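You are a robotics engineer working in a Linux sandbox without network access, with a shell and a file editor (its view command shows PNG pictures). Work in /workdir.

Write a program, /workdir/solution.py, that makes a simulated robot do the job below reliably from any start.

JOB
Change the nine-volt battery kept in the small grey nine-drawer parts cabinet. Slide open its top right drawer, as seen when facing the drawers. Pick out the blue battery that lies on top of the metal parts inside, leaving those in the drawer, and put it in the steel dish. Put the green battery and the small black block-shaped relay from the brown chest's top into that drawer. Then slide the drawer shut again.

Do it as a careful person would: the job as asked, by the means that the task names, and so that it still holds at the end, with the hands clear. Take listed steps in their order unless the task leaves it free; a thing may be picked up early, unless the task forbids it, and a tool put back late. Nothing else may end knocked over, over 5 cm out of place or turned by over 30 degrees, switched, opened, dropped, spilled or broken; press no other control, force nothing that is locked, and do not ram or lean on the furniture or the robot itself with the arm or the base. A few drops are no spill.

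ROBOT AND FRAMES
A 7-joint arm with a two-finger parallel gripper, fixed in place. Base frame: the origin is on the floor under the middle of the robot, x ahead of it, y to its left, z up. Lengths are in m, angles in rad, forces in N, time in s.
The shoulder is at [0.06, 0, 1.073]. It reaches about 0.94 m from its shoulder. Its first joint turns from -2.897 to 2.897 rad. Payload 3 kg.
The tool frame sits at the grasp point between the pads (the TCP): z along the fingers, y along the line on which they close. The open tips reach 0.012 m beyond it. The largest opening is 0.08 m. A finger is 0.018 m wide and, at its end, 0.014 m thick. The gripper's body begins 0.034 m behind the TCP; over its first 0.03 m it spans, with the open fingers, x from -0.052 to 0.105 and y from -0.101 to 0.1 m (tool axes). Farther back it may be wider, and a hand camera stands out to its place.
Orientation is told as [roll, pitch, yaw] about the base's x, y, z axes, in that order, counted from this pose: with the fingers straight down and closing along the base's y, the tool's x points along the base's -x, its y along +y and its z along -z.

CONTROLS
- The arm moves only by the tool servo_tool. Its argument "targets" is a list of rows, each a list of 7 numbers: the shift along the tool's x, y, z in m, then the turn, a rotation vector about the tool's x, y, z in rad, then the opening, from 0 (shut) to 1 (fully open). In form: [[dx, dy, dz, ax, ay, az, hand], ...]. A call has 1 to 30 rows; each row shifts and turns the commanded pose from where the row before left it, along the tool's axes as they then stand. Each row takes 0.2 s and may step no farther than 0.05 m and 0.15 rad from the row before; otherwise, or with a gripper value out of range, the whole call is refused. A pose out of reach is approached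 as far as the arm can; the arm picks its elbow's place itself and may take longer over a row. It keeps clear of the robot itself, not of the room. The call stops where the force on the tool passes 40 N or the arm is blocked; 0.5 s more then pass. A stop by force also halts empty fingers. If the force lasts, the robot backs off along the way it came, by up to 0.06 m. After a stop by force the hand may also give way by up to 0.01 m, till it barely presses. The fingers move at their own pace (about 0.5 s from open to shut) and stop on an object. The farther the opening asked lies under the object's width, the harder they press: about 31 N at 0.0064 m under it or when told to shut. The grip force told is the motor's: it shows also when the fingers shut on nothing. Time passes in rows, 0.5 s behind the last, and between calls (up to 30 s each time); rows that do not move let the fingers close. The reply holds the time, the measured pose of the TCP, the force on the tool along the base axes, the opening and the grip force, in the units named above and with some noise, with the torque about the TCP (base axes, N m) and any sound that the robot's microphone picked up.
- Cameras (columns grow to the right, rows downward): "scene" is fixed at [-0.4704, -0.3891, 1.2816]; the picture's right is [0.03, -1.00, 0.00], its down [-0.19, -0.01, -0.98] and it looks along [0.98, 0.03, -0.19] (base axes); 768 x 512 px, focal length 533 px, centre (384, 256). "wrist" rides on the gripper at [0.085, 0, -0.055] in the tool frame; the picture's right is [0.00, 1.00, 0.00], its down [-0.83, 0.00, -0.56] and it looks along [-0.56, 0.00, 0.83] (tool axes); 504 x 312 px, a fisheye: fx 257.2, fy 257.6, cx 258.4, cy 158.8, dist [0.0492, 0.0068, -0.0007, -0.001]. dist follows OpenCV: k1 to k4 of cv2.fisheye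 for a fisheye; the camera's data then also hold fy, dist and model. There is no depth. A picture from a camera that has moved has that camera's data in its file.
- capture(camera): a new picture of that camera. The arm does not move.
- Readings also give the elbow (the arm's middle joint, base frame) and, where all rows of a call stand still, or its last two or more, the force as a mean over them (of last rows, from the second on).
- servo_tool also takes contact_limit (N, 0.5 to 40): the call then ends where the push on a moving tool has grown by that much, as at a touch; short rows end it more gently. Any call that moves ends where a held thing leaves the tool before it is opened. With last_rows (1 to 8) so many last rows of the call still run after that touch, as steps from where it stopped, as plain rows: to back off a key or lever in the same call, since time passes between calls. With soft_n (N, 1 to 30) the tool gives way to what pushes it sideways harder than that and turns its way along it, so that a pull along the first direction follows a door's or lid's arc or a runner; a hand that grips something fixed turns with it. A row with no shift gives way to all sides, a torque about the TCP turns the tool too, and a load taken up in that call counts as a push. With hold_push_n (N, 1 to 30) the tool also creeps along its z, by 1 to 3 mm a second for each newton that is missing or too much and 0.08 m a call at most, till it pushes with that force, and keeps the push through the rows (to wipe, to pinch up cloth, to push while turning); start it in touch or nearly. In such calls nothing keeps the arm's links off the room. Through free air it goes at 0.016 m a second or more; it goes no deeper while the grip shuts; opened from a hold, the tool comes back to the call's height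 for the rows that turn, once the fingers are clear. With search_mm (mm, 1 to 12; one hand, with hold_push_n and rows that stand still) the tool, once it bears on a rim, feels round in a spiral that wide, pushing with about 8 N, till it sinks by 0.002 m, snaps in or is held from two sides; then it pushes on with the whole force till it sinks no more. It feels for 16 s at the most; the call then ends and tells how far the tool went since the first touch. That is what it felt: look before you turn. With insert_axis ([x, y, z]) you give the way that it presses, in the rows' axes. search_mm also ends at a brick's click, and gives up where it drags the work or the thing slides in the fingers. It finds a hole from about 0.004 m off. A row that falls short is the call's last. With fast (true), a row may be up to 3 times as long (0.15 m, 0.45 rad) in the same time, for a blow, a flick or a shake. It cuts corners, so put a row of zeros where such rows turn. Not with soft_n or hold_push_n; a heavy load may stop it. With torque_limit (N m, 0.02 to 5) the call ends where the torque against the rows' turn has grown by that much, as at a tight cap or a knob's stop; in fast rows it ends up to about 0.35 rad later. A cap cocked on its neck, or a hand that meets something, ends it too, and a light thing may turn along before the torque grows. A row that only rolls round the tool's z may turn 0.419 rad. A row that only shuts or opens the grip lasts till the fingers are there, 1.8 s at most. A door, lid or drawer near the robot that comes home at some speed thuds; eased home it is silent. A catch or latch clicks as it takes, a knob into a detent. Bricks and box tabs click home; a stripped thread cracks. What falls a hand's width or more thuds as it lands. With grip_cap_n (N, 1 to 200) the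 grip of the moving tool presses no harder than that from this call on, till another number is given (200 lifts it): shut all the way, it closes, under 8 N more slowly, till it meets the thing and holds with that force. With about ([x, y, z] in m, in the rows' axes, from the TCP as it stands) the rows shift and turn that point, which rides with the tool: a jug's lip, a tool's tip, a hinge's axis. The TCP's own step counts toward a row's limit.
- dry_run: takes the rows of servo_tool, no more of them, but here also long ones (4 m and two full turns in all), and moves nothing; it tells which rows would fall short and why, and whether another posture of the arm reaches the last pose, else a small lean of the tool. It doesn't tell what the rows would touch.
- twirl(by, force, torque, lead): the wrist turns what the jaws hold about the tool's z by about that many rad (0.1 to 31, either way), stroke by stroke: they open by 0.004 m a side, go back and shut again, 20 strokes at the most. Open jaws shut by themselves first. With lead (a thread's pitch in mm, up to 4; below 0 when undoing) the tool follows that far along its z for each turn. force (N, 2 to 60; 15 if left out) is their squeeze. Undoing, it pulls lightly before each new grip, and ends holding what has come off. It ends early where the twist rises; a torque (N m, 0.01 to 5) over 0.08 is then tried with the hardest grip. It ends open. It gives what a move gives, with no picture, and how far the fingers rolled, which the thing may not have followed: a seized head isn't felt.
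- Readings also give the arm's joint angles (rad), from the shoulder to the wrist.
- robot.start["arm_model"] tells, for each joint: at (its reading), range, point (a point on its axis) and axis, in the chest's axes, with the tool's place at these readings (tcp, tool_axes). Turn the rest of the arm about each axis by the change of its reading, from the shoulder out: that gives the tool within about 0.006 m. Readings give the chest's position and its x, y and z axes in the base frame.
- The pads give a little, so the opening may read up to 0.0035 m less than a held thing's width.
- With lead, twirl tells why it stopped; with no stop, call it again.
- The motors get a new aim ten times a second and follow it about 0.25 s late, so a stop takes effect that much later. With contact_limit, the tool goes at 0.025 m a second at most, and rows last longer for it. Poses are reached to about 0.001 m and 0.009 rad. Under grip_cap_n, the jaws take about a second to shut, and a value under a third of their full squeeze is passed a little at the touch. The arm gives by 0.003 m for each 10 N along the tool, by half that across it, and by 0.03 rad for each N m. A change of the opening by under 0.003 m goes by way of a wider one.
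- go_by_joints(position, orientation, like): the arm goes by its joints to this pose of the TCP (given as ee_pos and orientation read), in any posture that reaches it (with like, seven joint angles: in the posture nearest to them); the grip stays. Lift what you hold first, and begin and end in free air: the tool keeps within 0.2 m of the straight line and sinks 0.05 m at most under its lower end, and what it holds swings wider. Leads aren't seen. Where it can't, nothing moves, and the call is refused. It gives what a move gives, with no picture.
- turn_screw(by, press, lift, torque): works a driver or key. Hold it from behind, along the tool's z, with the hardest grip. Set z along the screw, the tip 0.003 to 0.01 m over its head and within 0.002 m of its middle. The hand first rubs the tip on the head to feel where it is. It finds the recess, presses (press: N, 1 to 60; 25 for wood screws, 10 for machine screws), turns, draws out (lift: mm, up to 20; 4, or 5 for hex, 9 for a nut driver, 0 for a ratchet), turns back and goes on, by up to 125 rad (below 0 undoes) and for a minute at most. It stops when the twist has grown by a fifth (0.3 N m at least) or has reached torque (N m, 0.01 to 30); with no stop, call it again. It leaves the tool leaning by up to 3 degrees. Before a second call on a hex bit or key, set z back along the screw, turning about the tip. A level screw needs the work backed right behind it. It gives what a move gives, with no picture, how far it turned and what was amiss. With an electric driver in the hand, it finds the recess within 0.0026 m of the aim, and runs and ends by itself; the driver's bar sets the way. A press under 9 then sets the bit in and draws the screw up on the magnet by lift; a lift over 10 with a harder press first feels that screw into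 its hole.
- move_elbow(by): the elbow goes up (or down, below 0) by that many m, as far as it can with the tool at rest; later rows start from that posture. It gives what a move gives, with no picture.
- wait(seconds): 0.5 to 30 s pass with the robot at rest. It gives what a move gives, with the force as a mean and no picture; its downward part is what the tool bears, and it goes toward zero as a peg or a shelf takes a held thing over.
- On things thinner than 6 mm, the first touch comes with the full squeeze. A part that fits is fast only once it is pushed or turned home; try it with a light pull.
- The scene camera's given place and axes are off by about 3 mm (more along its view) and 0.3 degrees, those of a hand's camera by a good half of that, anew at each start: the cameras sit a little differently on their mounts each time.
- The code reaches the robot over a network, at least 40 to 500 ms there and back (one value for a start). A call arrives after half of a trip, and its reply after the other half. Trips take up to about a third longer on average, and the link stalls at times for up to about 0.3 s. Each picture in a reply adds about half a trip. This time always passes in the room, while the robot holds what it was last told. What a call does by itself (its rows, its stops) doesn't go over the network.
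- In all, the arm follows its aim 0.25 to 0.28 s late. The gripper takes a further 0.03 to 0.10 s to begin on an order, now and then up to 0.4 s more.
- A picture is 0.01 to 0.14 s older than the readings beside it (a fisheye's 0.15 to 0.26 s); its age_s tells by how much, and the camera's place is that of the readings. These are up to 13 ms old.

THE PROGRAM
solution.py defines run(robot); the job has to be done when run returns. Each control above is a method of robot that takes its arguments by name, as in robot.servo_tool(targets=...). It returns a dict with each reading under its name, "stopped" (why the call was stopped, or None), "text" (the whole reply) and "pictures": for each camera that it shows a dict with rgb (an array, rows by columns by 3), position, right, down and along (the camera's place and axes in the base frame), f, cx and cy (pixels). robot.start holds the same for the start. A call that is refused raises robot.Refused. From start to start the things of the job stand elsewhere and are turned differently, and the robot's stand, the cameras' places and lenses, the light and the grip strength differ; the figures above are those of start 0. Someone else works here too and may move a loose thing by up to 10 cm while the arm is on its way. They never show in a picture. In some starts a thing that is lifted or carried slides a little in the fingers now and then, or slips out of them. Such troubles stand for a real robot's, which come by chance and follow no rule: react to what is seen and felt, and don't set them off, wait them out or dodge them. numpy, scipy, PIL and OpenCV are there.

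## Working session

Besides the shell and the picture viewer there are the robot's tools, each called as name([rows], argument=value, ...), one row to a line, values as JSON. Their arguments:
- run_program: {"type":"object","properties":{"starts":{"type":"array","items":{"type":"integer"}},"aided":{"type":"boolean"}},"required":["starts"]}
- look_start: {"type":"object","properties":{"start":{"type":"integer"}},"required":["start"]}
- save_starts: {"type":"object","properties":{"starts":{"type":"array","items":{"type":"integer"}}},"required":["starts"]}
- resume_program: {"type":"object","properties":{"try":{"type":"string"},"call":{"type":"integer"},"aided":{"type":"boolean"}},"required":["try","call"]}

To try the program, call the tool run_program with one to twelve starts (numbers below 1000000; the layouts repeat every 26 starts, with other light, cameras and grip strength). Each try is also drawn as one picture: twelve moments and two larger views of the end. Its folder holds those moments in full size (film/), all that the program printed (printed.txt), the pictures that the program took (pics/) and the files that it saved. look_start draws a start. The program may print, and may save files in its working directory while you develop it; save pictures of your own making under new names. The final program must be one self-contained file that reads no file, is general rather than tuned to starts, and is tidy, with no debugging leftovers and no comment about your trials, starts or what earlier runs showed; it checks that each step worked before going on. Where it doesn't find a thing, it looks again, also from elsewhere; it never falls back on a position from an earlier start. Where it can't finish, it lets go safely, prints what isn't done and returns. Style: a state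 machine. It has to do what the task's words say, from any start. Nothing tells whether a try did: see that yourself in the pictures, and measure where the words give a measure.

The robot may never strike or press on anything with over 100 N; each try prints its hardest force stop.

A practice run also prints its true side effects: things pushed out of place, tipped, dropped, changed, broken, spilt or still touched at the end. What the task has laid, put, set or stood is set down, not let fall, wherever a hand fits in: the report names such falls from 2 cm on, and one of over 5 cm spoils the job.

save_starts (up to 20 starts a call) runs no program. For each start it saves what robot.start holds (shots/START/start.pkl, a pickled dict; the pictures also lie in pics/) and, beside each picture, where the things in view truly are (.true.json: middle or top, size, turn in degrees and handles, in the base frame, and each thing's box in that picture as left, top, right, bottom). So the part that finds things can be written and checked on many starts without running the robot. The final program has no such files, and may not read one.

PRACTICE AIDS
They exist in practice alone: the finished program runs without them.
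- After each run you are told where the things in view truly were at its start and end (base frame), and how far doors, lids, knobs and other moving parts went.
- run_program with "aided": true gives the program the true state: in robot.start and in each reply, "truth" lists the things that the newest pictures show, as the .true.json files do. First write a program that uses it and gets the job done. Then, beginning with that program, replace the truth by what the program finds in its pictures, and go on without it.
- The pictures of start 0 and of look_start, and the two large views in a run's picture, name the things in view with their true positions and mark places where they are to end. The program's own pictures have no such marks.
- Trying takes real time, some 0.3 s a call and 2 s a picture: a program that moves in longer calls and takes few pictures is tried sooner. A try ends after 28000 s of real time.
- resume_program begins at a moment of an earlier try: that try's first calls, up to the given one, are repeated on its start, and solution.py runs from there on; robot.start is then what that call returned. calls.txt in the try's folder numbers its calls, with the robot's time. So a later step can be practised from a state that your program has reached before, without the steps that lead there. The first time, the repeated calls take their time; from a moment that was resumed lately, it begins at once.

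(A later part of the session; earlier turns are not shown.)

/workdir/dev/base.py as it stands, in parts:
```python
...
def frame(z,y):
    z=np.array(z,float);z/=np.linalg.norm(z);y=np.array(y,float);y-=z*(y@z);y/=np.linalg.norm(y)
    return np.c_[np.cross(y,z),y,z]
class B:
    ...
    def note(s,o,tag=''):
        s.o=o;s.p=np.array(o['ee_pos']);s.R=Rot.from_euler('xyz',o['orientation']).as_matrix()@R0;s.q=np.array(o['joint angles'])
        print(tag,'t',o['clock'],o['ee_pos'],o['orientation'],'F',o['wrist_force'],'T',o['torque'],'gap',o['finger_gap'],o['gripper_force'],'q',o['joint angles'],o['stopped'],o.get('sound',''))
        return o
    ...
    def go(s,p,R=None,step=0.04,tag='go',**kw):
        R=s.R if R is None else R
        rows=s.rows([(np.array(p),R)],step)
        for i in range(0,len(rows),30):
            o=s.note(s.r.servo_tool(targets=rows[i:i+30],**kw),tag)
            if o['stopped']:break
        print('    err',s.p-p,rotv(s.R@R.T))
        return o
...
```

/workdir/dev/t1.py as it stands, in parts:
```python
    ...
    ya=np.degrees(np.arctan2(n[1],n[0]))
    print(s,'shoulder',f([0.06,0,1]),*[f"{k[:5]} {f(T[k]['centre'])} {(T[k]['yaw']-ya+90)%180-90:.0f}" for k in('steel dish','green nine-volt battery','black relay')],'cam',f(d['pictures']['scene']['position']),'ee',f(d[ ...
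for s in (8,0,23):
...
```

View /workdir/dev/m1.png

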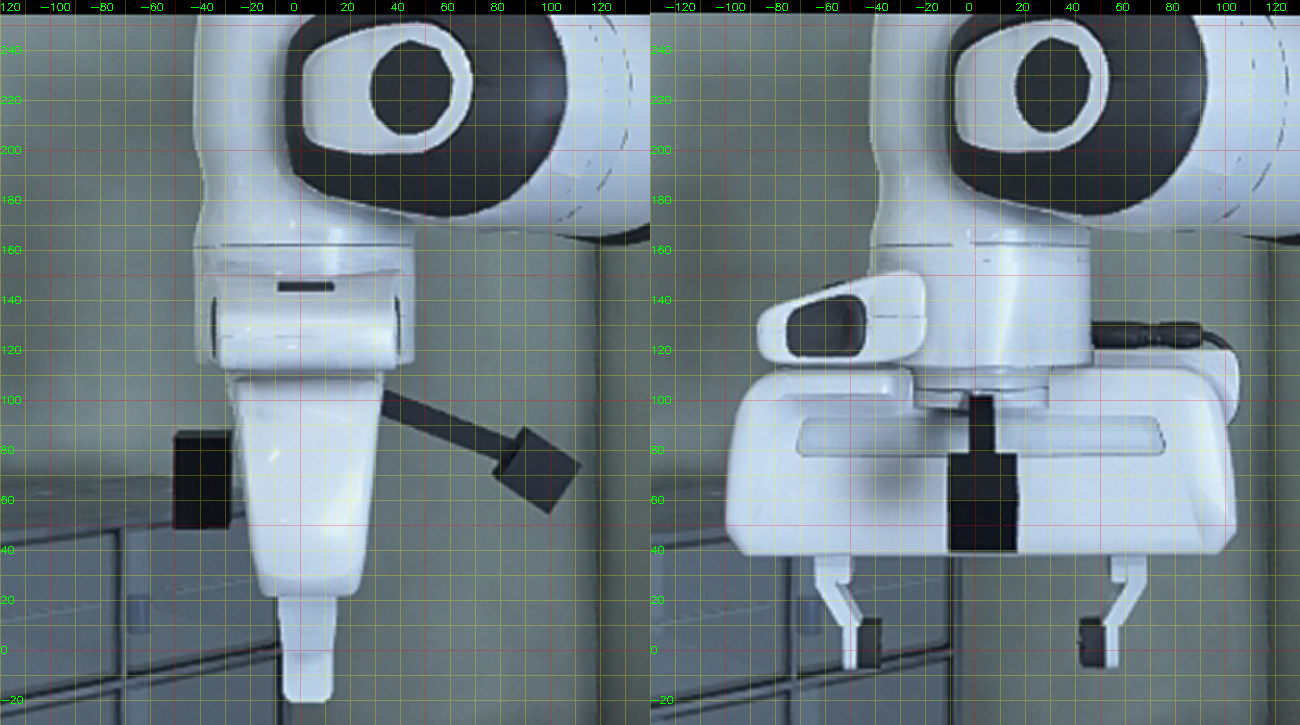

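View /workdir/dev/m2.png

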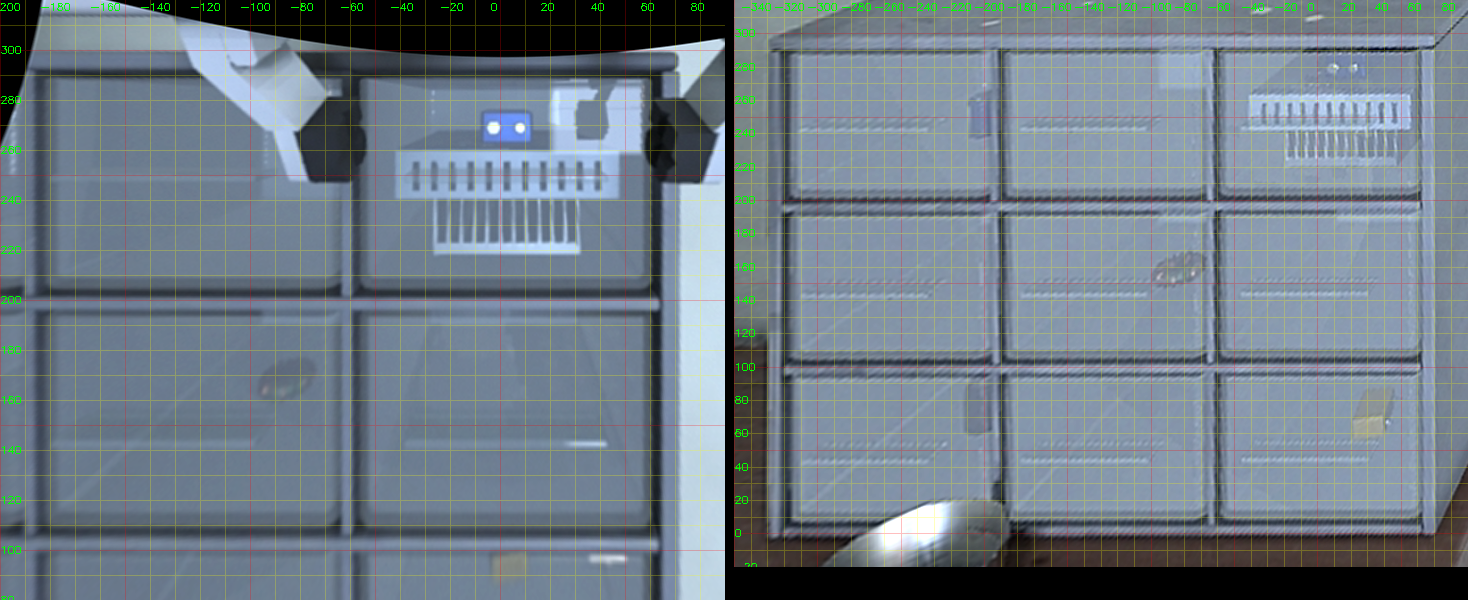

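```bash
cd /workdir; mkdir -p src; cat > src/10_geometry.py <<'E'
"""Changes the nine-volt battery kept in the top right drawer of a parts cabinet.

Places are told in the cabinet's frame: its origin lies on the chest's top under the
middle of that drawer's shut front, x points out of the cabinet, y to the right of
someone who faces the drawers, z up.  A pose of the hand is (x, y, z, lean about x,
lean about y, spin); with no lean and no spin the fingers point down, close along y,
and the hand's camera is on the side away from the cabinet.
"""
import itertools
from dataclasses import dataclass, field, replace

import cv2
import numpy as np
from scipy import ndimage
from scipy.spatial.transform import Rotation

UP = np.array([0.0, 0.0, 1.0])

# The furniture.
CHEST_HEIGHT = 0.80
CHEST_TOP = ((-0.16, 0.285), (-0.80, 0.088))
CABINET = ((-0.16, 0.0), (-0.3297, 0.0703), (0.0, 0.30))
COLUMN_PITCH, ROW_PITCH = 0.1297, 0.0973
DRAWER_HALF_WIDTH, DRAWER_WALL = 0.061, 0.0035
DRAWER_BOTTOM, DRAWER_RIM, DRAWER_TRAVEL = 0.203, 0.290, 0.125
TAB_HEIGHT, TAB_DEPTH, TAB_HALF_WIDTH = 0.251, 0.015, 0.04
METAL_TOP = 0.258
HEADROOM = 0.034

# The loose things.
BLUE, GREEN, RELAY, DISH = "blue battery", "green battery", "relay", "dish"
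SIZE = {BLUE: (0.046, 0.026, 0.017), GREEN: (0.046, 0.026, 0.017), RELAY: (0.028, 0.014, 0.016)}
DISH_RADIUS, DISH_FOOT_RADIUS, DISH_HEIGHT, DISH_WALL = 0.045, 0.038, 0.04, 0.004

# The gripper.
FULL_GAP, TIP, FINGER_HALF_WIDTH = 0.08, 0.012, 0.009


def turn(vectors):
    """Rotation matrices of rotation vectors."""
    return Rotation.from_rotvec(vectors).as_matrix()


def turn_vector(matrices):
    return Rotation.from_matrix(matrices).as_rotvec()


def pose(position, lean=(0.0, 0.0), spin=0.0):
    return np.array([*position, *lean, spin], float)


def shifted(poses, by):
    moved = np.array(poses, float)
    moved[..., :3] += by
    return moved


def tool_axes(poses):
    """The tool's axes, as columns, for one pose or a list of poses."""
    lean = poses[..., 3:] * [1, 1, 0]
    return turn(lean) @ turn(poses[..., 5:] * UP) * [1, -1, -1]


def pose_of(position, axes):
    back = -axes[:, 2]
    normal = np.cross(UP, back)
    lean = normal / np.sinc(np.arctan2(np.linalg.norm(normal), back[2]) / np.pi)
    x = turn(-lean) @ axes[:, 0]
    return pose(position, lean[:2], np.arctan2(x[1], x[0]))


def subdivide(poses, step, swing):
    """The poses with more between them, no farther apart than step and swing."""
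    path = [poses[0]]
    for a, b in zip(poses, poses[1:]):
        angle = np.linalg.norm(b[3:5] - a[3:5]) + abs(b[5] - a[5])
        count = int(np.ceil(max(np.linalg.norm(b[:3] - a[:3]) / step, angle / swing)))
        path.extend(np.linspace(a, b, count + 1)[1:])
    return np.array(path)


def grid(*axes):
    """All combinations of the values, one to a row."""
    return np.stack(np.meshgrid(*axes, indexing="ij"), -1).reshape(-1, len(axes)).astype(float)


def climb(score, start, steps, halvings):
    """Pattern search for the best of a score that takes one candidate to a row."""
    best, steps = np.array(start, float), np.array(steps, float)
    moves = grid(*[(0, -1, 1)] * len(best))
    for _ in range(12 * halvings):
        scores = score(best + moves * steps)
        choice = int(np.argmax(scores))
        best += moves[choice] * steps
        if choice == 0:
            halvings -= 1
            steps /= 2
            if halvings == 0:
                break
    return best, float(scores[choice])


@dataclass
class Frame:
    """An upright frame, told in the robot's base frame."""
    origin: np.ndarray
    yaw: float

    @property
    def axes(self):
        return turn(self.yaw * UP)

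    def from_base(self, points):
        return (np.asarray(points) - self.origin) @ self.axes

    def to_base(self, points):
        return np.asarray(points) @ self.axes.T + self.origin


@dataclass
class Block:
    """An upright box."""
    centre: np.ndarray
    size: np.ndarray
    yaw: float = 0.0

    @classmethod
    def spanning(cls, *ranges):
        low, high = np.array(ranges, float).T
        return cls((low + high) / 2, high - low)

    @property
    def foot(self):
        return self.centre[2] - self.size[2] / 2

    @property
    def axes(self):
        return turn(self.yaw * UP)

    def points(self):
        return self.centre + (grid(*[(-0.5, 0, 0.5)] * 3) * self.size) @ self.axes.T

    def distance(self, points):
        offset = points - self.centre
        beyond = np.abs(offset @ self.axes if self.yaw else offset) - self.size / 2
        x, y, z = np.moveaxis(beyond, -1, 0)
        outside = np.maximum(beyond, 0)
        return (np.sqrt(np.einsum("...i,...i", outside, outside))
                + np.minimum(np.maximum(np.maximum(x, y), z), 0))

    def hides(self, eye, points, margin=0.0):
        """Whether the lines of sight from the eye to the points pass through the box."""
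        start, run = (eye - self.centre) @ self.axes, (points - eye) @ self.axes + 1e-12
        half = self.size / 2 + margin
        a, b = (-half - start) / run, (half - start) / run
        enter, leave = np.minimum(a, b).max(-1), np.maximum(a, b).min(-1)
        return (enter < leave) & (enter < 1) & (leave > 0)


class Kinematics:
    """The arm's model in the base frame; it works on many postures at once."""

    def __init__(self, start):
        model, chest = start["arm_model"], np.array(start["chest position"])
        chest_axes = np.array(start["chest axes"])
        self.rest = np.array(model["at"])
        self.low, self.high = np.array(model["range"]).T
        self.points = np.array(model["point"]) @ chest_axes + chest
        self.axes = np.array(model["axis"]) @ chest_axes
        self.axes /= np.linalg.norm(self.axes, axis=1, keepdims=True)
        self.skews = [np.cross(np.eye(3), axis) for axis in self.axes]
        self.tcp = np.array(model["tcp"]) @ chest_axes + chest
        self.tool = turn(turn_vector((np.array(model["tool_axes"]) @ chest_axes).T))

    def forward(self, joints):
        """The TCP, the tool's axes, and a point and the axis of each joint."""
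        rotation, shift = np.tile(np.eye(3), (len(joints), 1, 1)), np.zeros((len(joints), 3))
        points, axes = [], []
        for point, axis, skew, angle in zip(self.points, self.axes, self.skews, (joints - self.rest).T):
            points.append(rotation @ point + shift)
            axes.append(rotation @ axis)
            angle = angle[:, None, None]
            rotation = rotation @ (np.eye(3) + np.sin(angle) * skew + (1 - np.cos(angle)) * (skew @ skew))
            shift = points[-1] - rotation @ point
        return rotation @ self.tcp + shift, rotation @ self.tool, np.stack(points, 1), np.stack(axes, 1)

    def solve(self, positions, rotations, seeds, rounds=25):
        """The postures that the least joint motion leads to, and whether they reach."""
        joints = np.array(np.broadcast_to(seeds, (len(positions), 7)))
        for _ in range(rounds):
            tcp, tool, points, axes = self.forward(joints)
            error = np.c_[positions - tcp, 0.3 * turn_vector(rotations @ tool.transpose(0, 2, 1))]
            if np.abs(error).max() < 3e-4:
                break
            effect = np.concatenate([np.cross(axes, tcp[:, None] - points), 0.3 * axes], 2)
            normal = effect.transpose(0, 2, 1) @ effect + 1e-4 * np.eye(6)
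            step = (effect @ np.linalg.solve(normal, error[..., None]))[..., 0]
            step /= np.maximum(1, np.abs(step).max(1, keepdims=True) / 0.25)
            joints = np.clip(joints + step, self.low, self.high)
        return joints, np.linalg.norm(error, axis=1) < 2e-3

    def slack(self, joints):
        """How far the postures are from the nearest end of a joint."""
        return np.minimum(joints - self.low, self.high - joints).min(-1)
E
cat > dev/tr.py <<'E'
import pickle,json,numpy as np
np.set_printoptions(precision=3,suppress=True,linewidth=200)
def load(s):
    d=pickle.load(open(f'/workdir/shots/{s}/start.pkl','rb'));T={}
    for c in('wrist','scene'):
        for t in json.load(open(f'/workdir/shots/{s}/pics/000_{c}.true.json'))['things']: T[t['name']]=t
    return d,T
def true_frame(T):
    t=T['top right parts cabinet drawer'];n=np.array(t['axis']);n/=np.linalg.norm(n)
    o=(np.array(t['handles'][0])-n*0.0086+np.array(t['centre'])+n*0.0744)/2-n*t['now'];o[2]=0.8
    return o,np.arctan2(n[1],n[0])
E
cat > dev/t2.py <<'E'
from tr import *
exec(open('../src/10_geometry.py').read())
import re
d,T=load(2);K=Kinematics(d)
for run in('003','004'):
    Q=[np.array(eval(m)) for m in re.findall(r' q (\[.*?\])',open(f'../runs/{run}_start2/printed.txt').read())]
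    for a,b in zip(Q,Q[1:]):
        if np.abs(a-b).max()<0.15: continue
        p,R,_,_=K.forward(np.array([a,b]));w=turn_vector(R[0].T@R[1]);q=a
        for t in np.linspace(0,1,20): q=K.solve((p[0]+t*(p[1]-p[0]))[None],(R[0]@turn(w*t))[None],q)[0][0]
        q1=K.solve(p[1:],R[1:],a)[0][0]
        print('%.2f'%np.abs(a-b).max(),q-b,'%.3f'%np.abs(q1-b).max())
rng=np.random.default_rng(0);seen=set()
for s in range(26):
    d,T=load(s);K=Kinematics(d);F=Frame(*true_frame(T));sh=tuple(np.round(F.from_base([.06,0,1.073])[:2],2))
    if sh in seen: continue
    seen.add(sh);out=[]
    for sg in(1,-1):
      for ya in(-.4,-.2,0,.2,.4):
        P=[pose([x,0,TAB_HEIGHT],(-np.sin(ya)*np.pi/2,np.cos(ya)*np.pi/2),ya+sg*np.pi/2) for x in np.linspace(.012,.175,6)]
        q=rng.uniform(K.low,K.high,(150,7));sl=np.full(150,9.)
        for i,p in enumerate(P):
            q,ok=K.solve(np.tile(F.to_base(p[:3]),(150,1)),np.tile(F.axes@tool_axes(p),(150,1,1)),q,60 if i==0 else 6)
            el=K.forward(q)[2][:,3,2]
            sl=np.minimum(sl,np.where(ok&(el>1.25),K.slack(q),-1))
        out.append(sl.max())
    print(s,np.array(sh),np.round(out,2))
E
cd dev; time python3 t2.py
```

```text
0.81 [ 0.008 -0.    -0.007 -0.    -0.004  0.     0.003] 0.011
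1.45 [ 0.013 -0.002 -0.011 -0.    -0.007  0.001  0.006] 0.011
0.73 [ 0.008 -0.001 -0.007  0.    -0.002 -0.     0.002] 0.001
0.55 [ 0.004  0.    -0.005  0.001  0.001 -0.001 -0.001] 0.030
0.74 [ 0.005 -0.    -0.005  0.    -0.001  0.     0.001] 0.006
0.78 [ 0.004 -0.    -0.004  0.    -0.001  0.     0.001] 0.040
2.77 [ 0.274  0.001 -0.274  0.     0.     0.001  0.003] 0.297
0.29 [ 0.002  0.    -0.002  0.     0.     0.     0.   ] 0.004
0.51 [ 0.01  -0.001 -0.009  0.001 -0.002 -0.     0.001] 0.023
2.75 [ 0.316 -0.006 -0.316 -0.001 -0.002 -0.006 -0.013] 0.343
0.39 [ 0.002  0.    -0.002  0.     0.     0.     0.   ] 0.005
0.21 [ 0.003  0.    -0.003 -0.     0.     0.    -0.   ] 0.004
0.34 [ 0.007 -0.001 -0.007 -0.     0.001 -0.001 -0.003] 0.013
2.60 [ 0.011  0.    -0.011 -0.     0.     0.    -0.   ] 0.021
0.15 [-0.001 -0.     0.001  0.    -0.    -0.     0.   ] 0.000
0.64 [-0.001 -0.     0.001  0.    -0.    -0.    -0.   ] 0.013
0.52 [ 0.001 -0.    -0.001  0.     0.     0.    -0.   ] 0.000
0.15 [-0. -0.  0.  0. -0.  0.  0.] 0.001
0.20 [-0. -0.  0.  0. -0. -0.  0.] 0.005
0.46 [ 0. -0. -0.  0. -0. -0. -0.] 0.009
0 [ 0.67 -0.24] [-1.    0.    0.37  0.29  0.   -1.    0.    0.36  0.51  0.61]
1 [0.67 0.24] [ 0.6   0.51  0.37  0.   -1.    0.62  0.54  0.37  0.   -1.  ]
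2 [ 0.7  -0.15] [-1.   -1.    0.11  0.43  0.13 -1.   -1.    0.11  0.49  0.58]
5 [0.72 0.19] [ 0.66  0.59  0.21 -1.   -1.    0.67  0.64  0.22 -1.   -1.  ]
6 [ 0.71 -0.04] [ 0.3  -1.   -1.    0.17  0.18  0.26 -1.   -1.    0.17  0.5 ]
7 [ 0.67 -0.34] [-1.    0.25  0.07 -1.   -1.   -1.    0.25  0.7   0.75  0.84]
8 [0.52 0.09] [-1. -1. -1. -1. -1. -1. -1. -1. -1. -1.]
9 [ 0.67 -0.16] [-1.   -1.    0.13  0.06  0.15 -1.   -1.    0.14  0.47  0.44]
10 [0.67 0.14] [ 0.42  0.36  0.1  -1.   -1.    0.47  0.4   0.1  -1.   -1.  ]
12 [ 0.72 -0.01] [ 0.34  0.05 -1.    0.08  0.44  0.4   0.05 -1.    0.08  0.44]
14 [0.7  0.05] [ 0.44  0.18 -1.   -1.    0.26  0.5   0.21 -1.   -1.    0.26]
15 [ 0.67 -0.06] [ 0.21 -1.   -1.    0.22  0.4   0.22 -1.   -1.    0.22  0.43]
16 [ 0.71 -0.14] [-1.   -1.    0.07  0.28  0.22 -1.   -1.    0.08  0.46  0.58]
17 [0.52 0.19] [ 0.18  0.11  0.11  0.02 -1.    0.18  0.12  0.11  0.   -1.  ]
19 [0.76 0.09] [ 0.65  0.31 -1.   -1.    0.15  0.62  0.32 -1.   -1.    0.14]
20 [ 0.72 -0.11] [ 0.07 -1.    0.    0.36  0.32  0.08 -1.    0.    0.29  0.57]
21 [ 0.75 -0.1 ] [ 0.12 -1.   -1.    0.32  0.1   0.11 -1.   -1.    0.34  0.66]
24 [ 0.65 -0.2 ] [-1.   -1.    0.26  0.    0.1  -1.   -1.    0.26  0.47  0.47]
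25 [ 0.76 -0.01] [ 0.35  0.04 -1.    0.09  0.44  0.39  0.03 -1.    0.09  0.43]
real	0m13.008s
user	0m12.652s
sys	0m0.145s
```

```bash
cd /workdir; cat > src/20_world.py <<'E'


@dataclass
class Dish:
    """The steel dish; its centre is the middle of its foot."""
    centre: np.ndarray

    def distance(self, points):
        """The distance from the dish's wall."""
        offset = points - self.centre
        height = np.clip(offset[..., 2], 0, DISH_HEIGHT - DISH_WALL / 2)
        wall = np.interp(height, (0, DISH_HEIGHT), (DISH_FOOT_RADIUS, DISH_RADIUS)) - DISH_WALL / 2
        return np.hypot(np.hypot(offset[..., 0], offset[..., 1]) - wall, offset[..., 2] - height) - DISH_WALL / 2

    def holds(self, points):
        offset = points - self.centre
        return (np.hypot(offset[..., 0], offset[..., 1]) < DISH_FOOT_RADIUS) & (offset[..., 2] < DISH_HEIGHT)


@dataclass
class World:
    """What is known of the room."""
    drawer: float = 0.0
    dish: Dish = None
    things: dict = field(default_factory=dict)
    clutter: list = field(default_factory=list)

    def drawer_block(self):
        return Block.spanning((self.drawer - 0.15, self.drawer), (-DRAWER_HALF_WIDTH, DRAWER_HALF_WIDTH),
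                              (DRAWER_BOTTOM, DRAWER_RIM))

    def metal(self):
        """The metal parts in the drawer, on whose flat top things are laid."""
        return Block.spanning((self.drawer - 0.1345, self.drawer - 0.0145), (-0.05, 0.05), (DRAWER_BOTTOM, METAL_TOP))

    def in_drawer(self, name):
        return name in self.things and self.drawer_block().distance(self.things[name].centre) < 0

    def in_dish(self, name):
        return name in self.things and self.dish is not None and self.dish.holds(self.things[name].centre)

    def obstacles(self, but=None):
        """All that the hand must keep off, apart from the surfaces that bear things."""
        found = [Block.spanning(*CABINET), Block.spanning((-1, CABINET[0][0]), (-2, 2), (-1, 2))]
        for row in range(3):
            height = TAB_HEIGHT - row * ROW_PITCH + np.array([-0.002, 0.002])
            last = TAB_HALF_WIDTH - (COLUMN_PITCH if row == 0 else 0)
            found.append(Block.spanning((0, TAB_DEPTH), (-2 * COLUMN_PITCH - TAB_HALF_WIDTH, last), height))
        front, side, walls = self.drawer, DRAWER_HALF_WIDTH, (DRAWER_BOTTOM, DRAWER_RIM)
        found += [Block(np.array([front + TAB_DEPTH / 2, 0, TAB_HEIGHT]), np.array([TAB_DEPTH, 2 * TAB_HALF_WIDTH, 0.004])),
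                  Block.spanning((front - DRAWER_WALL, front), (-side, side), walls),
                  Block.spanning((-0.01, front), (-side, DRAWER_WALL - side), walls),
                  Block.spanning((-0.01, front), (side - DRAWER_WALL, side), walls),
                  Block.spanning((-0.01, front), (-side, side), (DRAWER_BOTTOM, METAL_TOP - 0.02))]
        found += [thing for name, thing in self.things.items() if name != but] + self.clutter
        return found + ([self.dish] if self.dish else [])

    def drop_risk(self, points):
        """How bad it would be if a thing slipped out of the fingers at these points."""
        (_, front), (_, right) = CHEST_TOP
        x, y, z = points.T
        under = points * [1, 1, 0]
        risk = 1 + 8 * np.exp(-np.minimum(front - x, right - y) / 0.05) + 2 * np.exp(-np.maximum(x, 0) / 0.05)
        for other in self.clutter + ([self.dish] if self.dish else []):
            risk += 2 * np.exp(-(np.linalg.norm(under - other.centre, axis=1) / 0.08) ** 2)
        over_drawer = self.metal().distance(under + (METAL_TOP - 0.01) * UP) < 0
        return np.where(over_drawer, z - METAL_TOP, z * risk).clip(0)


@dataclass
class Load:
    """A held thing: its width between the fingers, and its box in the tool's axes."""
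    name: str
    centre: np.ndarray
    size: np.ndarray
    pitch: float

    @property
    def width(self):
        return self.size[1]

    def points(self, inset=0.0):
        spread = grid((-0.5, -0.25, 0, 0.25, 0.5), (-0.5, 0, 0.5), (-0.5, 0, 0.5)) * (self.size - 2 * inset)
        return self.centre + spread @ turn([0, self.pitch, 0]).T


def finger_balls(gap):
    """Balls (x, y, z in the tool's axes, radius) that cover the fingers."""
    profile = [(0.004, 0.008), (0.010, 0.008), (0.004, 0.002), (0.010, 0.002), (0.004, -0.005), (0.010, -0.004),
               (0.0115, -0.010), (0.0165, -0.016), (0.022, -0.022), (0.023, -0.029)]
    return np.array([(x, side * (gap / 2 + y), z, 0.004)
                     for x in (-0.0055, 0.0055) for side in (-1, 1) for y, z in profile])


def body_balls():
    """Balls that cover the gripper's body, its camera and the arm's last links."""
    balls = [(x, y, -0.046, 0.012) for x in (-0.007, 0.007) for y in np.linspace(-0.091, 0.091, 16)]
    balls += [(0, y, -0.068, 0.026) for y in np.linspace(-0.079, 0.079, 9)]
    balls += [(0, y, -0.092, 0.031) for y in np.linspace(-0.074, 0.074, 8)]
    balls += [(0, 0.088, -0.11, 0.019), (0, 0.065, -0.12, 0.018)]
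    balls += [(x, y, -0.128, 0.023) for x in (-0.018, 0.018) for y in (-0.068, -0.045)]
    balls += [(-0.04, y, z, 0.015) for y in (-0.01, 0.01) for z in (-0.058, -0.077)]
    balls += [(0.092, 0, -0.066, 0.021), (0.07, 0, -0.082, 0.01), (0.05, 0, -0.09, 0.01)]
    balls += [(0, 0, z, 0.046) for z in np.linspace(-0.125, -0.255, 7)]
    return np.array(balls)


BODY_BALLS = body_balls()
E
cat > src/40_arm.py <<'E'


class Arm:
    """The robot's controls and readings, told in the frame that it is given."""

    def __init__(self, robot):
        self.robot, self.reading = robot, robot.start
        self.kinematics = Kinematics(robot.start)
        self.frame = Frame(CHEST_HEIGHT * UP, np.pi)
        self.opening = FULL_GAP
        self.load = None

    @property
    def pose(self):
        axes = Rotation.from_euler("xyz", self.reading["orientation"]).as_matrix() * [-1, 1, -1]
        return pose_of(self.frame.from_base(self.reading["ee_pos"]), self.frame.axes.T @ axes)

    @property
    def joints(self):
        return np.array(self.reading["joint angles"])

    @property
    def gap(self):
        return self.reading["finger_gap"]

    def follow(self, poses, step=0.035, **limits):
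        """Goes through the poses, pausing at each; False if the move was stopped."""
        rows, here = [], self.pose
        for there in poses:
            path = subdivide([here, there], step, 0.13)
            axes = tool_axes(path)
            for a, b, shift in zip(axes, axes[1:], np.diff(path[:, :3], axis=0)):
                rows.append([*(shift @ a), *turn_vector(a.T @ b)])
            rows.append(np.zeros(6))
            here = there
        return self._send(rows, **limits)

    def shift(self, by, step=0.02, **limits):
        return self.follow([shifted(self.pose, by)], step, **limits)

    def feel(self, goal, force):
        """Creeps to the pose; True if something was touched on the way."""
        return not self.follow([goal], 0.003, contact_limit=force)

    def grip(self, gap):
        self.opening = min(gap, FULL_GAP)
        self._send([np.zeros(6)])

    def picture(self, camera):
        return self.robot.capture(camera=camera)["pictures"][camera]

    def _send(self, rows, **limits):
        rows = [[*map(float, row), float(self.opening / FULL_GAP)] for row in rows]
        for first in range(0, len(rows), 30):
            self.reading = self.robot.servo_tool(targets=rows[first:first + 30], **limits)
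            if self.reading["stopped"]:
                return False
        return True
E
cat > src/50_planner.py <<'E'


@dataclass
class Plan:
    """A way to the first of some stations, between which the hand then goes straight."""
    way: list
    stations: np.ndarray
    gap: float
    choice: int
    load: Load = None


def hand_poses(positions, spin, pitch, roll=0.0):
    """Poses that lean toward the hand camera's side by pitch, and toward a finger's by roll."""
    sin, cos = np.sin(spin), np.cos(spin)
    lean = np.c_[roll * cos - pitch * sin, roll * sin + pitch * cos]
    return np.c_[np.broadcast_to(positions, (len(spin), 3)), lean, spin]


def with_hover(poses, height):
    """For each pose, stations that lead down to it along the fingers."""
    back = -tool_axes(poses)[:, :, 2]
    return np.stack([shifted(poses, back * height * share) for share in (1, 0.6, 0.3, 0)], 1)


class Planner:
    """Chooses poses and ways that the arm can take without touching anything."""

    LEAST_ROOM, AMPLE_ROOM = 0.005, 0.014
    FINGER_ALLOWANCE = 0.003
    PITCHES = np.radians([0, 10, 20, 28, 36, 45, -10, -20, -30, -45])
    LARGEST_SPIN = 2.4

    def __init__(self, arm, world, but=None):
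        self.arm, self.world = arm, world
        self.obstacles = world.obstacles(but)
        shoulder = arm.frame.from_base(arm.kinematics.points[0])
        self.solid = self.obstacles + [Block.spanning(*CHEST_TOP, (-CHEST_HEIGHT, 0)), world.metal(),
                                       Block(shoulder - 0.3 * UP, np.array([0.18, 0.18, 0.74]))]

    def room(self, poses, gap, load=None):
        """The hand's clearance at each pose."""
        axes = tool_axes(poses).transpose(0, 2, 1)

        def clearance(balls, obstacles):
            centres = poses[:, None, :3] + balls[:, :3] @ axes
            return np.min([(each.distance(centres) - balls[:, 3]).min(1) for each in obstacles], 0)

        fine = finger_balls(gap)
        if load:
            fine = np.r_[fine, np.insert(load.points(0.004), 3, 0.005, 1)]
        return np.minimum(clearance(fine, self.obstacles) + self.FINGER_ALLOWANCE, clearance(BODY_BALLS, self.solid))

    def ease(self, paths):
        """For paths of equal length: the least slack of the joints, or -1 where the arm can't go."""
        kinematics, frame = self.arm.kinematics, self.arm.frame
        joints, ease = self.arm.joints, np.full(len(paths), np.inf)
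        for poses in paths.transpose(1, 0, 2):
            joints, reached = kinematics.solve(frame.to_base(poses[:, :3]), frame.axes @ tool_axes(poses), joints)
            _, _, points, axes = kinematics.forward(joints)
            wrist, forearm, side = points[:, 5], axes[:, 4], axes[:, 5]
            links = frame.from_base(np.stack(
                [wrist + side * out - forearm * back for out, back in
                 ((0, 0), (0.04, 0), (0.078, 0), (0.07, 0.07), (0.05, 0.14), (0, 0.22), (0, 0.32))], 1))
            room = np.min([each.distance(links).min(1) for each in self.solid], 0) - 0.056
            ease = np.minimum(ease, np.where(reached & (room > self.LEAST_ROOM), kinematics.slack(joints), -1))
        return ease

    def way(self, stations, gap, load=None):
        """The cheapest free way to the first station from which the arm can do the others."""
        start, goal = self.arm.pose, stations[0]
        ends = self.room(np.array([start, goal]), gap, load)
        least_ease = min(0.08, 0.5 * self.arm.kinematics.slack(self.arm.joints))

        def cost(way):
            path = subdivide([start, *way], 0.04, 0.6)
            risk = self.world.drop_risk(path[1:, :3]) if load else 0
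            return (np.sum(np.linalg.norm(np.diff(path, axis=0) * [1, 1, 1, 0.2, 0.2, 0.2], axis=1) * (1 + 5 * risk))
                    + 0.04 * len(way))

        tracked = 0
        for way in sorted(self._ways(start, goal), key=cost):
            path = subdivide([start, *way], 0.012, 0.08)
            apart = [np.linalg.norm(path[:, :3] - end[:3], axis=1) for end in (start, goal)]
            needed = np.minimum(ends[0] + 0.05 * apart[0], ends[1] + 0.05 * apart[1]).clip(max=self.AMPLE_ROOM) - 0.003
            if all((self.room(path[::every], gap, load) >= needed[::every]).all() for every in (6, 1)):
                if self.ease(subdivide([start, *way, *stations[1:]], 0.04, 0.15)[None])[0] > least_ease:
                    return way
                tracked += 1
                if tracked == 6:
                    break
        return None

    @staticmethod
    def _ways(start, goal):
        """Ways that go straight, over the top, or up or down at some free place."""
        yield [goal]
        top = max(start[2], goal[2])
        for height in (top, top + 0.04, max(top + 0.08, CABINET[2][1] + 0.06)):
            yield [shifted(start, (height - start[2]) * UP), shifted(goal, (height - goal[2]) * UP), goal]
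        upright = np.zeros(6)
        columns = [start[:2], goal[:2], (0.23, start[1]), (0.23, goal[1]),
                   *grid((0.11, 0.15, 0.21, 0.27), (0, -0.12, -0.19, -0.26, -0.34))]
        for column, (a, b) in itertools.product(columns, [(start, goal), (start, start), (goal, goal), (upright, upright)]):
            for rise in (0, 0.04):
                heights = np.maximum((start[2], goal[2]), min(start[2], goal[2]) + rise)
                yield [np.r_[column, heights[0], a[3:]], np.r_[column, heights[1], b[3:]], goal]

    def ranked(self, stations, costs, gaps, load=None):
        """The numbers of the options that leave the hand room, the best ones first."""
        gaps = np.broadcast_to(gaps, costs.shape)
        order = np.argsort(costs, kind="stable")
        totals = np.full(len(costs), np.inf)
        for first in range(0, len(order), 100):
            batch = order[first:first + 100]
            for gap in np.unique(gaps[batch]):
                free = batch[gaps[batch] == gap]
                room = np.full(len(free), self.AMPLE_ROOM)
                for number in reversed(range(stations.shape[1])):
                    if len(free):
                        room = np.minimum(room, self.room(stations[free, number], gap, load))
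                        free, room = free[room >= self.LEAST_ROOM], room[room >= self.LEAST_ROOM]
                totals[free] = costs[free] + 2 * ((self.AMPLE_ROOM - room) / (self.AMPLE_ROOM - self.LEAST_ROOM)) ** 2
            bound = costs[order[first + 100]] if first + 100 < len(order) else np.inf
            while totals.min() < bound:
                best = int(np.argmin(totals))
                totals[best] = np.inf
                yield best

    def choose(self, stations, costs, gaps, load=None):
        """The plan for the best option that the arm can get to, or None."""
        ranked = self.ranked(stations, costs, gaps, load)
        for _ in range(8):
            batch = np.array(list(itertools.islice(ranked, 24)))
            if not len(batch):
                break
            run_up = np.linspace(self.arm.pose, stations[batch, 0], 7, axis=1)[:, 1:]
            ease = Planner._bare(self).ease(np.concatenate([run_up, stations[batch, 1:]], 1))
            for choice in np.r_[batch[ease > 0.25], batch[(ease > 0.08) & (ease <= 0.25)]][:4]:
                gap = float(np.broadcast_to(gaps, costs.shape)[choice])
                way = self.way(stations[choice], gap, load)
                if way:
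                    return Plan(way, stations[choice], gap, choice)
        return None

    def _bare(self):
        """A planner that heeds the joints' ends and the robot's own body alone."""
        bare = Planner(self.arm, self.world)
        bare.solid = self.solid[-1:]
        return bare

    def lookout(self, position, pitch=0.0):
        """A plan that brings the hand's camera to about this place."""
        options = grid((0, -0.04, 0.03, -0.08), (0, -0.05, 0.05, 0.12), (0, 0.05, 0.12, 0.2))
        poses = hand_poses(position + options, np.zeros(len(options)), pitch)
        load = self.arm.load
        return self.choose(poses[:, None], 20 * np.linalg.norm(options, axis=1), load.width if load else FULL_GAP, load)

    def tab_pinch(self):
        """Level poses, from one side or the other, that pinch the tab and pull it out."""
        swing, hand = grid(np.radians(np.arange(-50, 71, 10)), (-1, 1)).T
        reach = TIP * np.cos(swing) + FINGER_HALF_WIDTH * np.abs(np.sin(swing))
        poses = hand_poses(np.c_[reach + 0.004, 0.02 * np.sin(swing), np.full(len(swing), TAB_HEIGHT)], swing, np.pi / 2)
        poses[:, 5] += hand * np.pi / 2
        outs = (self.world.drawer + 0.025, *np.linspace(self.world.drawer, DRAWER_TRAVEL + 0.025, 5))
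        stations = np.stack([shifted(poses, (out, 0, 0)) for out in outs], 1)
        shoulder = self.arm.frame.from_base(self.arm.kinematics.points[0])
        across = np.abs(swing - np.arctan2(shoulder[1], shoulder[0]))
        return self.choose(stations, np.abs(swing) + 3 * (0.9 - across).clip(0) + 0.3 * np.abs(poses[:, 5]), 0.022)

    def drawer_push(self):
        """Slanted poses that push the drawer's front home, above the tab, with shut fingers."""
        pitch, spin = grid(np.radians([45, 55, 38]), (0, -0.2, 0.2)).T
        reach = TIP * np.sin(pitch) + FINGER_HALF_WIDTH * np.cos(pitch)
        poses = hand_poses(np.c_[reach, np.zeros(len(spin)), np.full(len(spin), TAB_HEIGHT + 0.026)], spin, pitch)
        stations = np.stack([shifted(poses, (out, 0, 0)) for out in (self.world.drawer + 0.02, self.world.drawer + 0.01)], 1)
        return self.choose(stations, np.abs(pitch - np.pi / 4) + 10 * np.abs(spin), 0.0)

    def _grasps(self, name, wanted_pitch, rough):
        """Stations, costs, openings and loads of the ways to take the thing."""
        thing = self.world.things[name]
        skews = np.radians([0, -10, 10] + ([-22, 22, -34, 34, -45, 45] if rough else []))
        quarter, skew, pitch, roll, along, rise = grid(
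            range(4), skews, self.PITCHES, (0, -0.14, 0.14), (0, -1, 1), (0, 0.004)).T
        spin = (thing.yaw + quarter * np.pi / 2 + skew + np.pi) % (2 * np.pi) - np.pi
        sizes = np.where(quarter[:, None] % 2, thing.size[[1, 0, 2]], thing.size)
        length, width, height = sizes.T
        along *= 0.2 * length
        span = width / np.cos(skew) + 2 * FINGER_HALF_WIDTH * np.abs(np.tan(skew))
        dip = TIP * np.cos(pitch) + FINGER_HALF_WIDTH * np.abs(np.sin(pitch)) + (span / 2 + 0.02) * np.abs(roll)
        lift = np.maximum(dip + 0.002, height - 0.012) + rise - height / 2
        poses = hand_poses(thing.centre + np.c_[along * np.cos(spin - skew), along * np.sin(spin - skew), lift],
                           spin, pitch, roll)
        centres = np.einsum("ni,nij->nj", thing.centre - poses[:, :3], tool_axes(poses)) * [1, 0, 1]
        upended = thing.size[2] > HEADROOM
        costs = (3 * np.abs(np.abs(pitch) - np.pi / 4 if upended else pitch - wanted_pitch) + 6 * np.abs(skew)
                 + 6 * np.abs(roll) + 80 * np.abs(along) + 200 * rise + 0.6 * (width > length))
        usable = np.flatnonzero((np.abs(spin) < self.LARGEST_SPIN) & (span < FULL_GAP - 0.01))
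        index, (spare, extra) = np.tile(usable, 3), np.repeat([(0.02, 0.013, 0.008), (0, 0.3, 1)], len(usable), 1)
        gaps = np.minimum(span[index] + spare, FULL_GAP).round(3)
        return (with_hover(poses[index], 0.06), costs[index] + extra, gaps,
                lambda choice: Load(name, centres[index[choice]], sizes[index[choice]], pitch[index[choice]]))

    def can_grasp(self, name):
        stations, costs, gaps, _ = self._grasps(name, 0.0, False)
        return next(self.ranked(stations, costs, gaps), None) is not None

    def grasp(self, name, wanted_pitch=0.0, rough=False):
        """A plan to take the thing; a rough grasp is good only for moving it aside."""
        stations, costs, gaps, load = self._grasps(name, wanted_pitch, rough)
        plan = self.choose(stations, costs, gaps)
        return plan and replace(plan, load=load(plan.choice))

    def _settings(self, load, spots, spot_costs, slants, hover):
        """Stations and costs of the ways to put the load's lowest point down at the spots."""
        quarters = [q for q in (0, -1, 1) if load.size[0 if q else 2] < HEADROOM]
        spot, spin, quarter, slant, roll = grid(
            range(len(spots)), np.radians(np.arange(-120, 121, 15)), quarters, slants, (0, -0.14, 0.14)).T
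        pitch = load.pitch + quarter * np.pi / 2 + slant
        usable = np.abs(pitch) < 1.1
        spot, spin, pitch, slant, roll = spot[usable].astype(int), spin[usable], pitch[usable], slant[usable], roll[usable]
        poses = hand_poses(spots[spot], spin, pitch, roll)
        axes = tool_axes(poses)
        poses[:, :2] -= (axes @ load.centre)[:, :2]
        poses[:, 2] -= (axes[:, 2] @ load.points().T).min(1)
        costs = spot_costs[spot] + 0.4 * np.abs(spin) + 4 * np.abs(slant) + 6 * np.abs(roll) + np.abs(pitch)
        return with_hover(poses, hover), costs

    def _dish_settings(self, load, slants):
        offsets = grid((0, -0.007, 0.007), (0, -0.007, 0.007), (0, 0.004, 0.008, 0.012))
        spots = self.world.dish.centre + offsets + DISH_WALL * UP
        return self._settings(load, spots, 80 * np.linalg.norm(offsets[:, :2], axis=1) + 200 * offsets[:, 2], slants, 0.06)

    def dish_pitch(self, name):
        """The pitch at which to take the thing so that it can be laid flat into the dish."""
        for pitch in self.PITCHES:
            load = Load(name, 0.006 * UP, np.array(SIZE[name]), pitch)
            if next(self.ranked(*self._dish_settings(load, (0,)), load.width + RELEASE, load), None) is not None:
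                return pitch
        return 0.0

    def into_dish(self, load):
        return self.choose(*self._dish_settings(load, (0, -0.17, 0.17, -0.35, 0.35, 0.5)), load.width + RELEASE, load)

    def into_drawer(self, load):
        """The battery goes toward the back of the metal's top, the relay toward its front."""
        spots = grid(self.world.drawer - np.arange(0.038, 0.095, 0.008), np.arange(-0.024, 0.025, 0.008), (METAL_TOP,))
        liked = (self.world.drawer - 0.038, 0.008) if load.name == RELAY else (self.world.drawer - 0.086, -0.008)
        costs = 30 * np.linalg.norm(spots[:, :2] - liked, axis=1)
        return self.choose(*self._settings(load, spots, costs, (0, -0.25, 0.25), 0.06), load.width + RELEASE, load)

    def aside(self, load):
        """To a free part of the chest's top that the open drawer doesn't cover."""
        spots = grid(np.arange(0.14, 0.23, 0.02), np.arange(-0.44, 0.01, 0.04), (0,))
        spots = spots[replace(self.world, drawer=DRAWER_TRAVEL).drawer_block().distance(spots + METAL_TOP * UP) > 0.075]
        crowding = (0.07 - np.min([each.distance(spots) for each in self.obstacles], 0)).clip(0)
        costs = 5 * np.linalg.norm(spots - self.arm.pose[:3], axis=1) + 100 * crowding
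        return self.choose(*self._settings(load, spots, costs, (0, -0.3, 0.3, -0.6, 0.6), 0.06), load.width + 0.015, load)
E
sed -i 's/^FULL_GAP, TIP, FINGER_HALF_WIDTH = .*/&\nRELEASE = 0.005/' src/10_geometry.py
cat > src/60_job.py <<'E'


class Stuck(Exception):
    """The job can't go on."""


class Job:
    """The state machine: each state is a method that returns the next state."""

    LOOKOUTS = [((0.215, -0.20, 0.17), 0.1), ((0.215, -0.03, 0.12), 0.15), ((0.215, -0.40, 0.17), 0.1),
                ((0.12, -0.24, 0.20), 0.0), ((0.22, -0.10, 0.42), 0.3), ((0.20, -0.58, 0.22), 0.0)]
    MOST_VISITS = 30

    def __init__(self, robot):
        self.robot, self.arm, self.world = robot, Arm(robot), World()
        self.eyes = Eyes(self.arm, self.world)
        self.name = None
        self.moving_aside = False
        self.put_aside = []
        self.opened = False

    def run(self):
        state, visits = self.find_cabinet, []
        while state:
            visits.append(state)
            try:
                if visits.count(state) > self.MOST_VISITS:
                    raise Stuck(f"no progress in the step {state.__name__}")
                state = state()
            except (Stuck, self.robot.Refused) as reason:
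                print(f"Stopped: {reason}.")
                state = None if state == self.give_up else self.give_up
        self.report()

    # States

    def find_cabinet(self):
        """Finds the cabinet from afar, then measures it twice with the hand's camera."""
        arm = self.arm
        frame = self.eyes.search_cabinet(self.robot.start["pictures"]["scene"])
        for spin in (0.0, -1.2, 2.4, -1.2):
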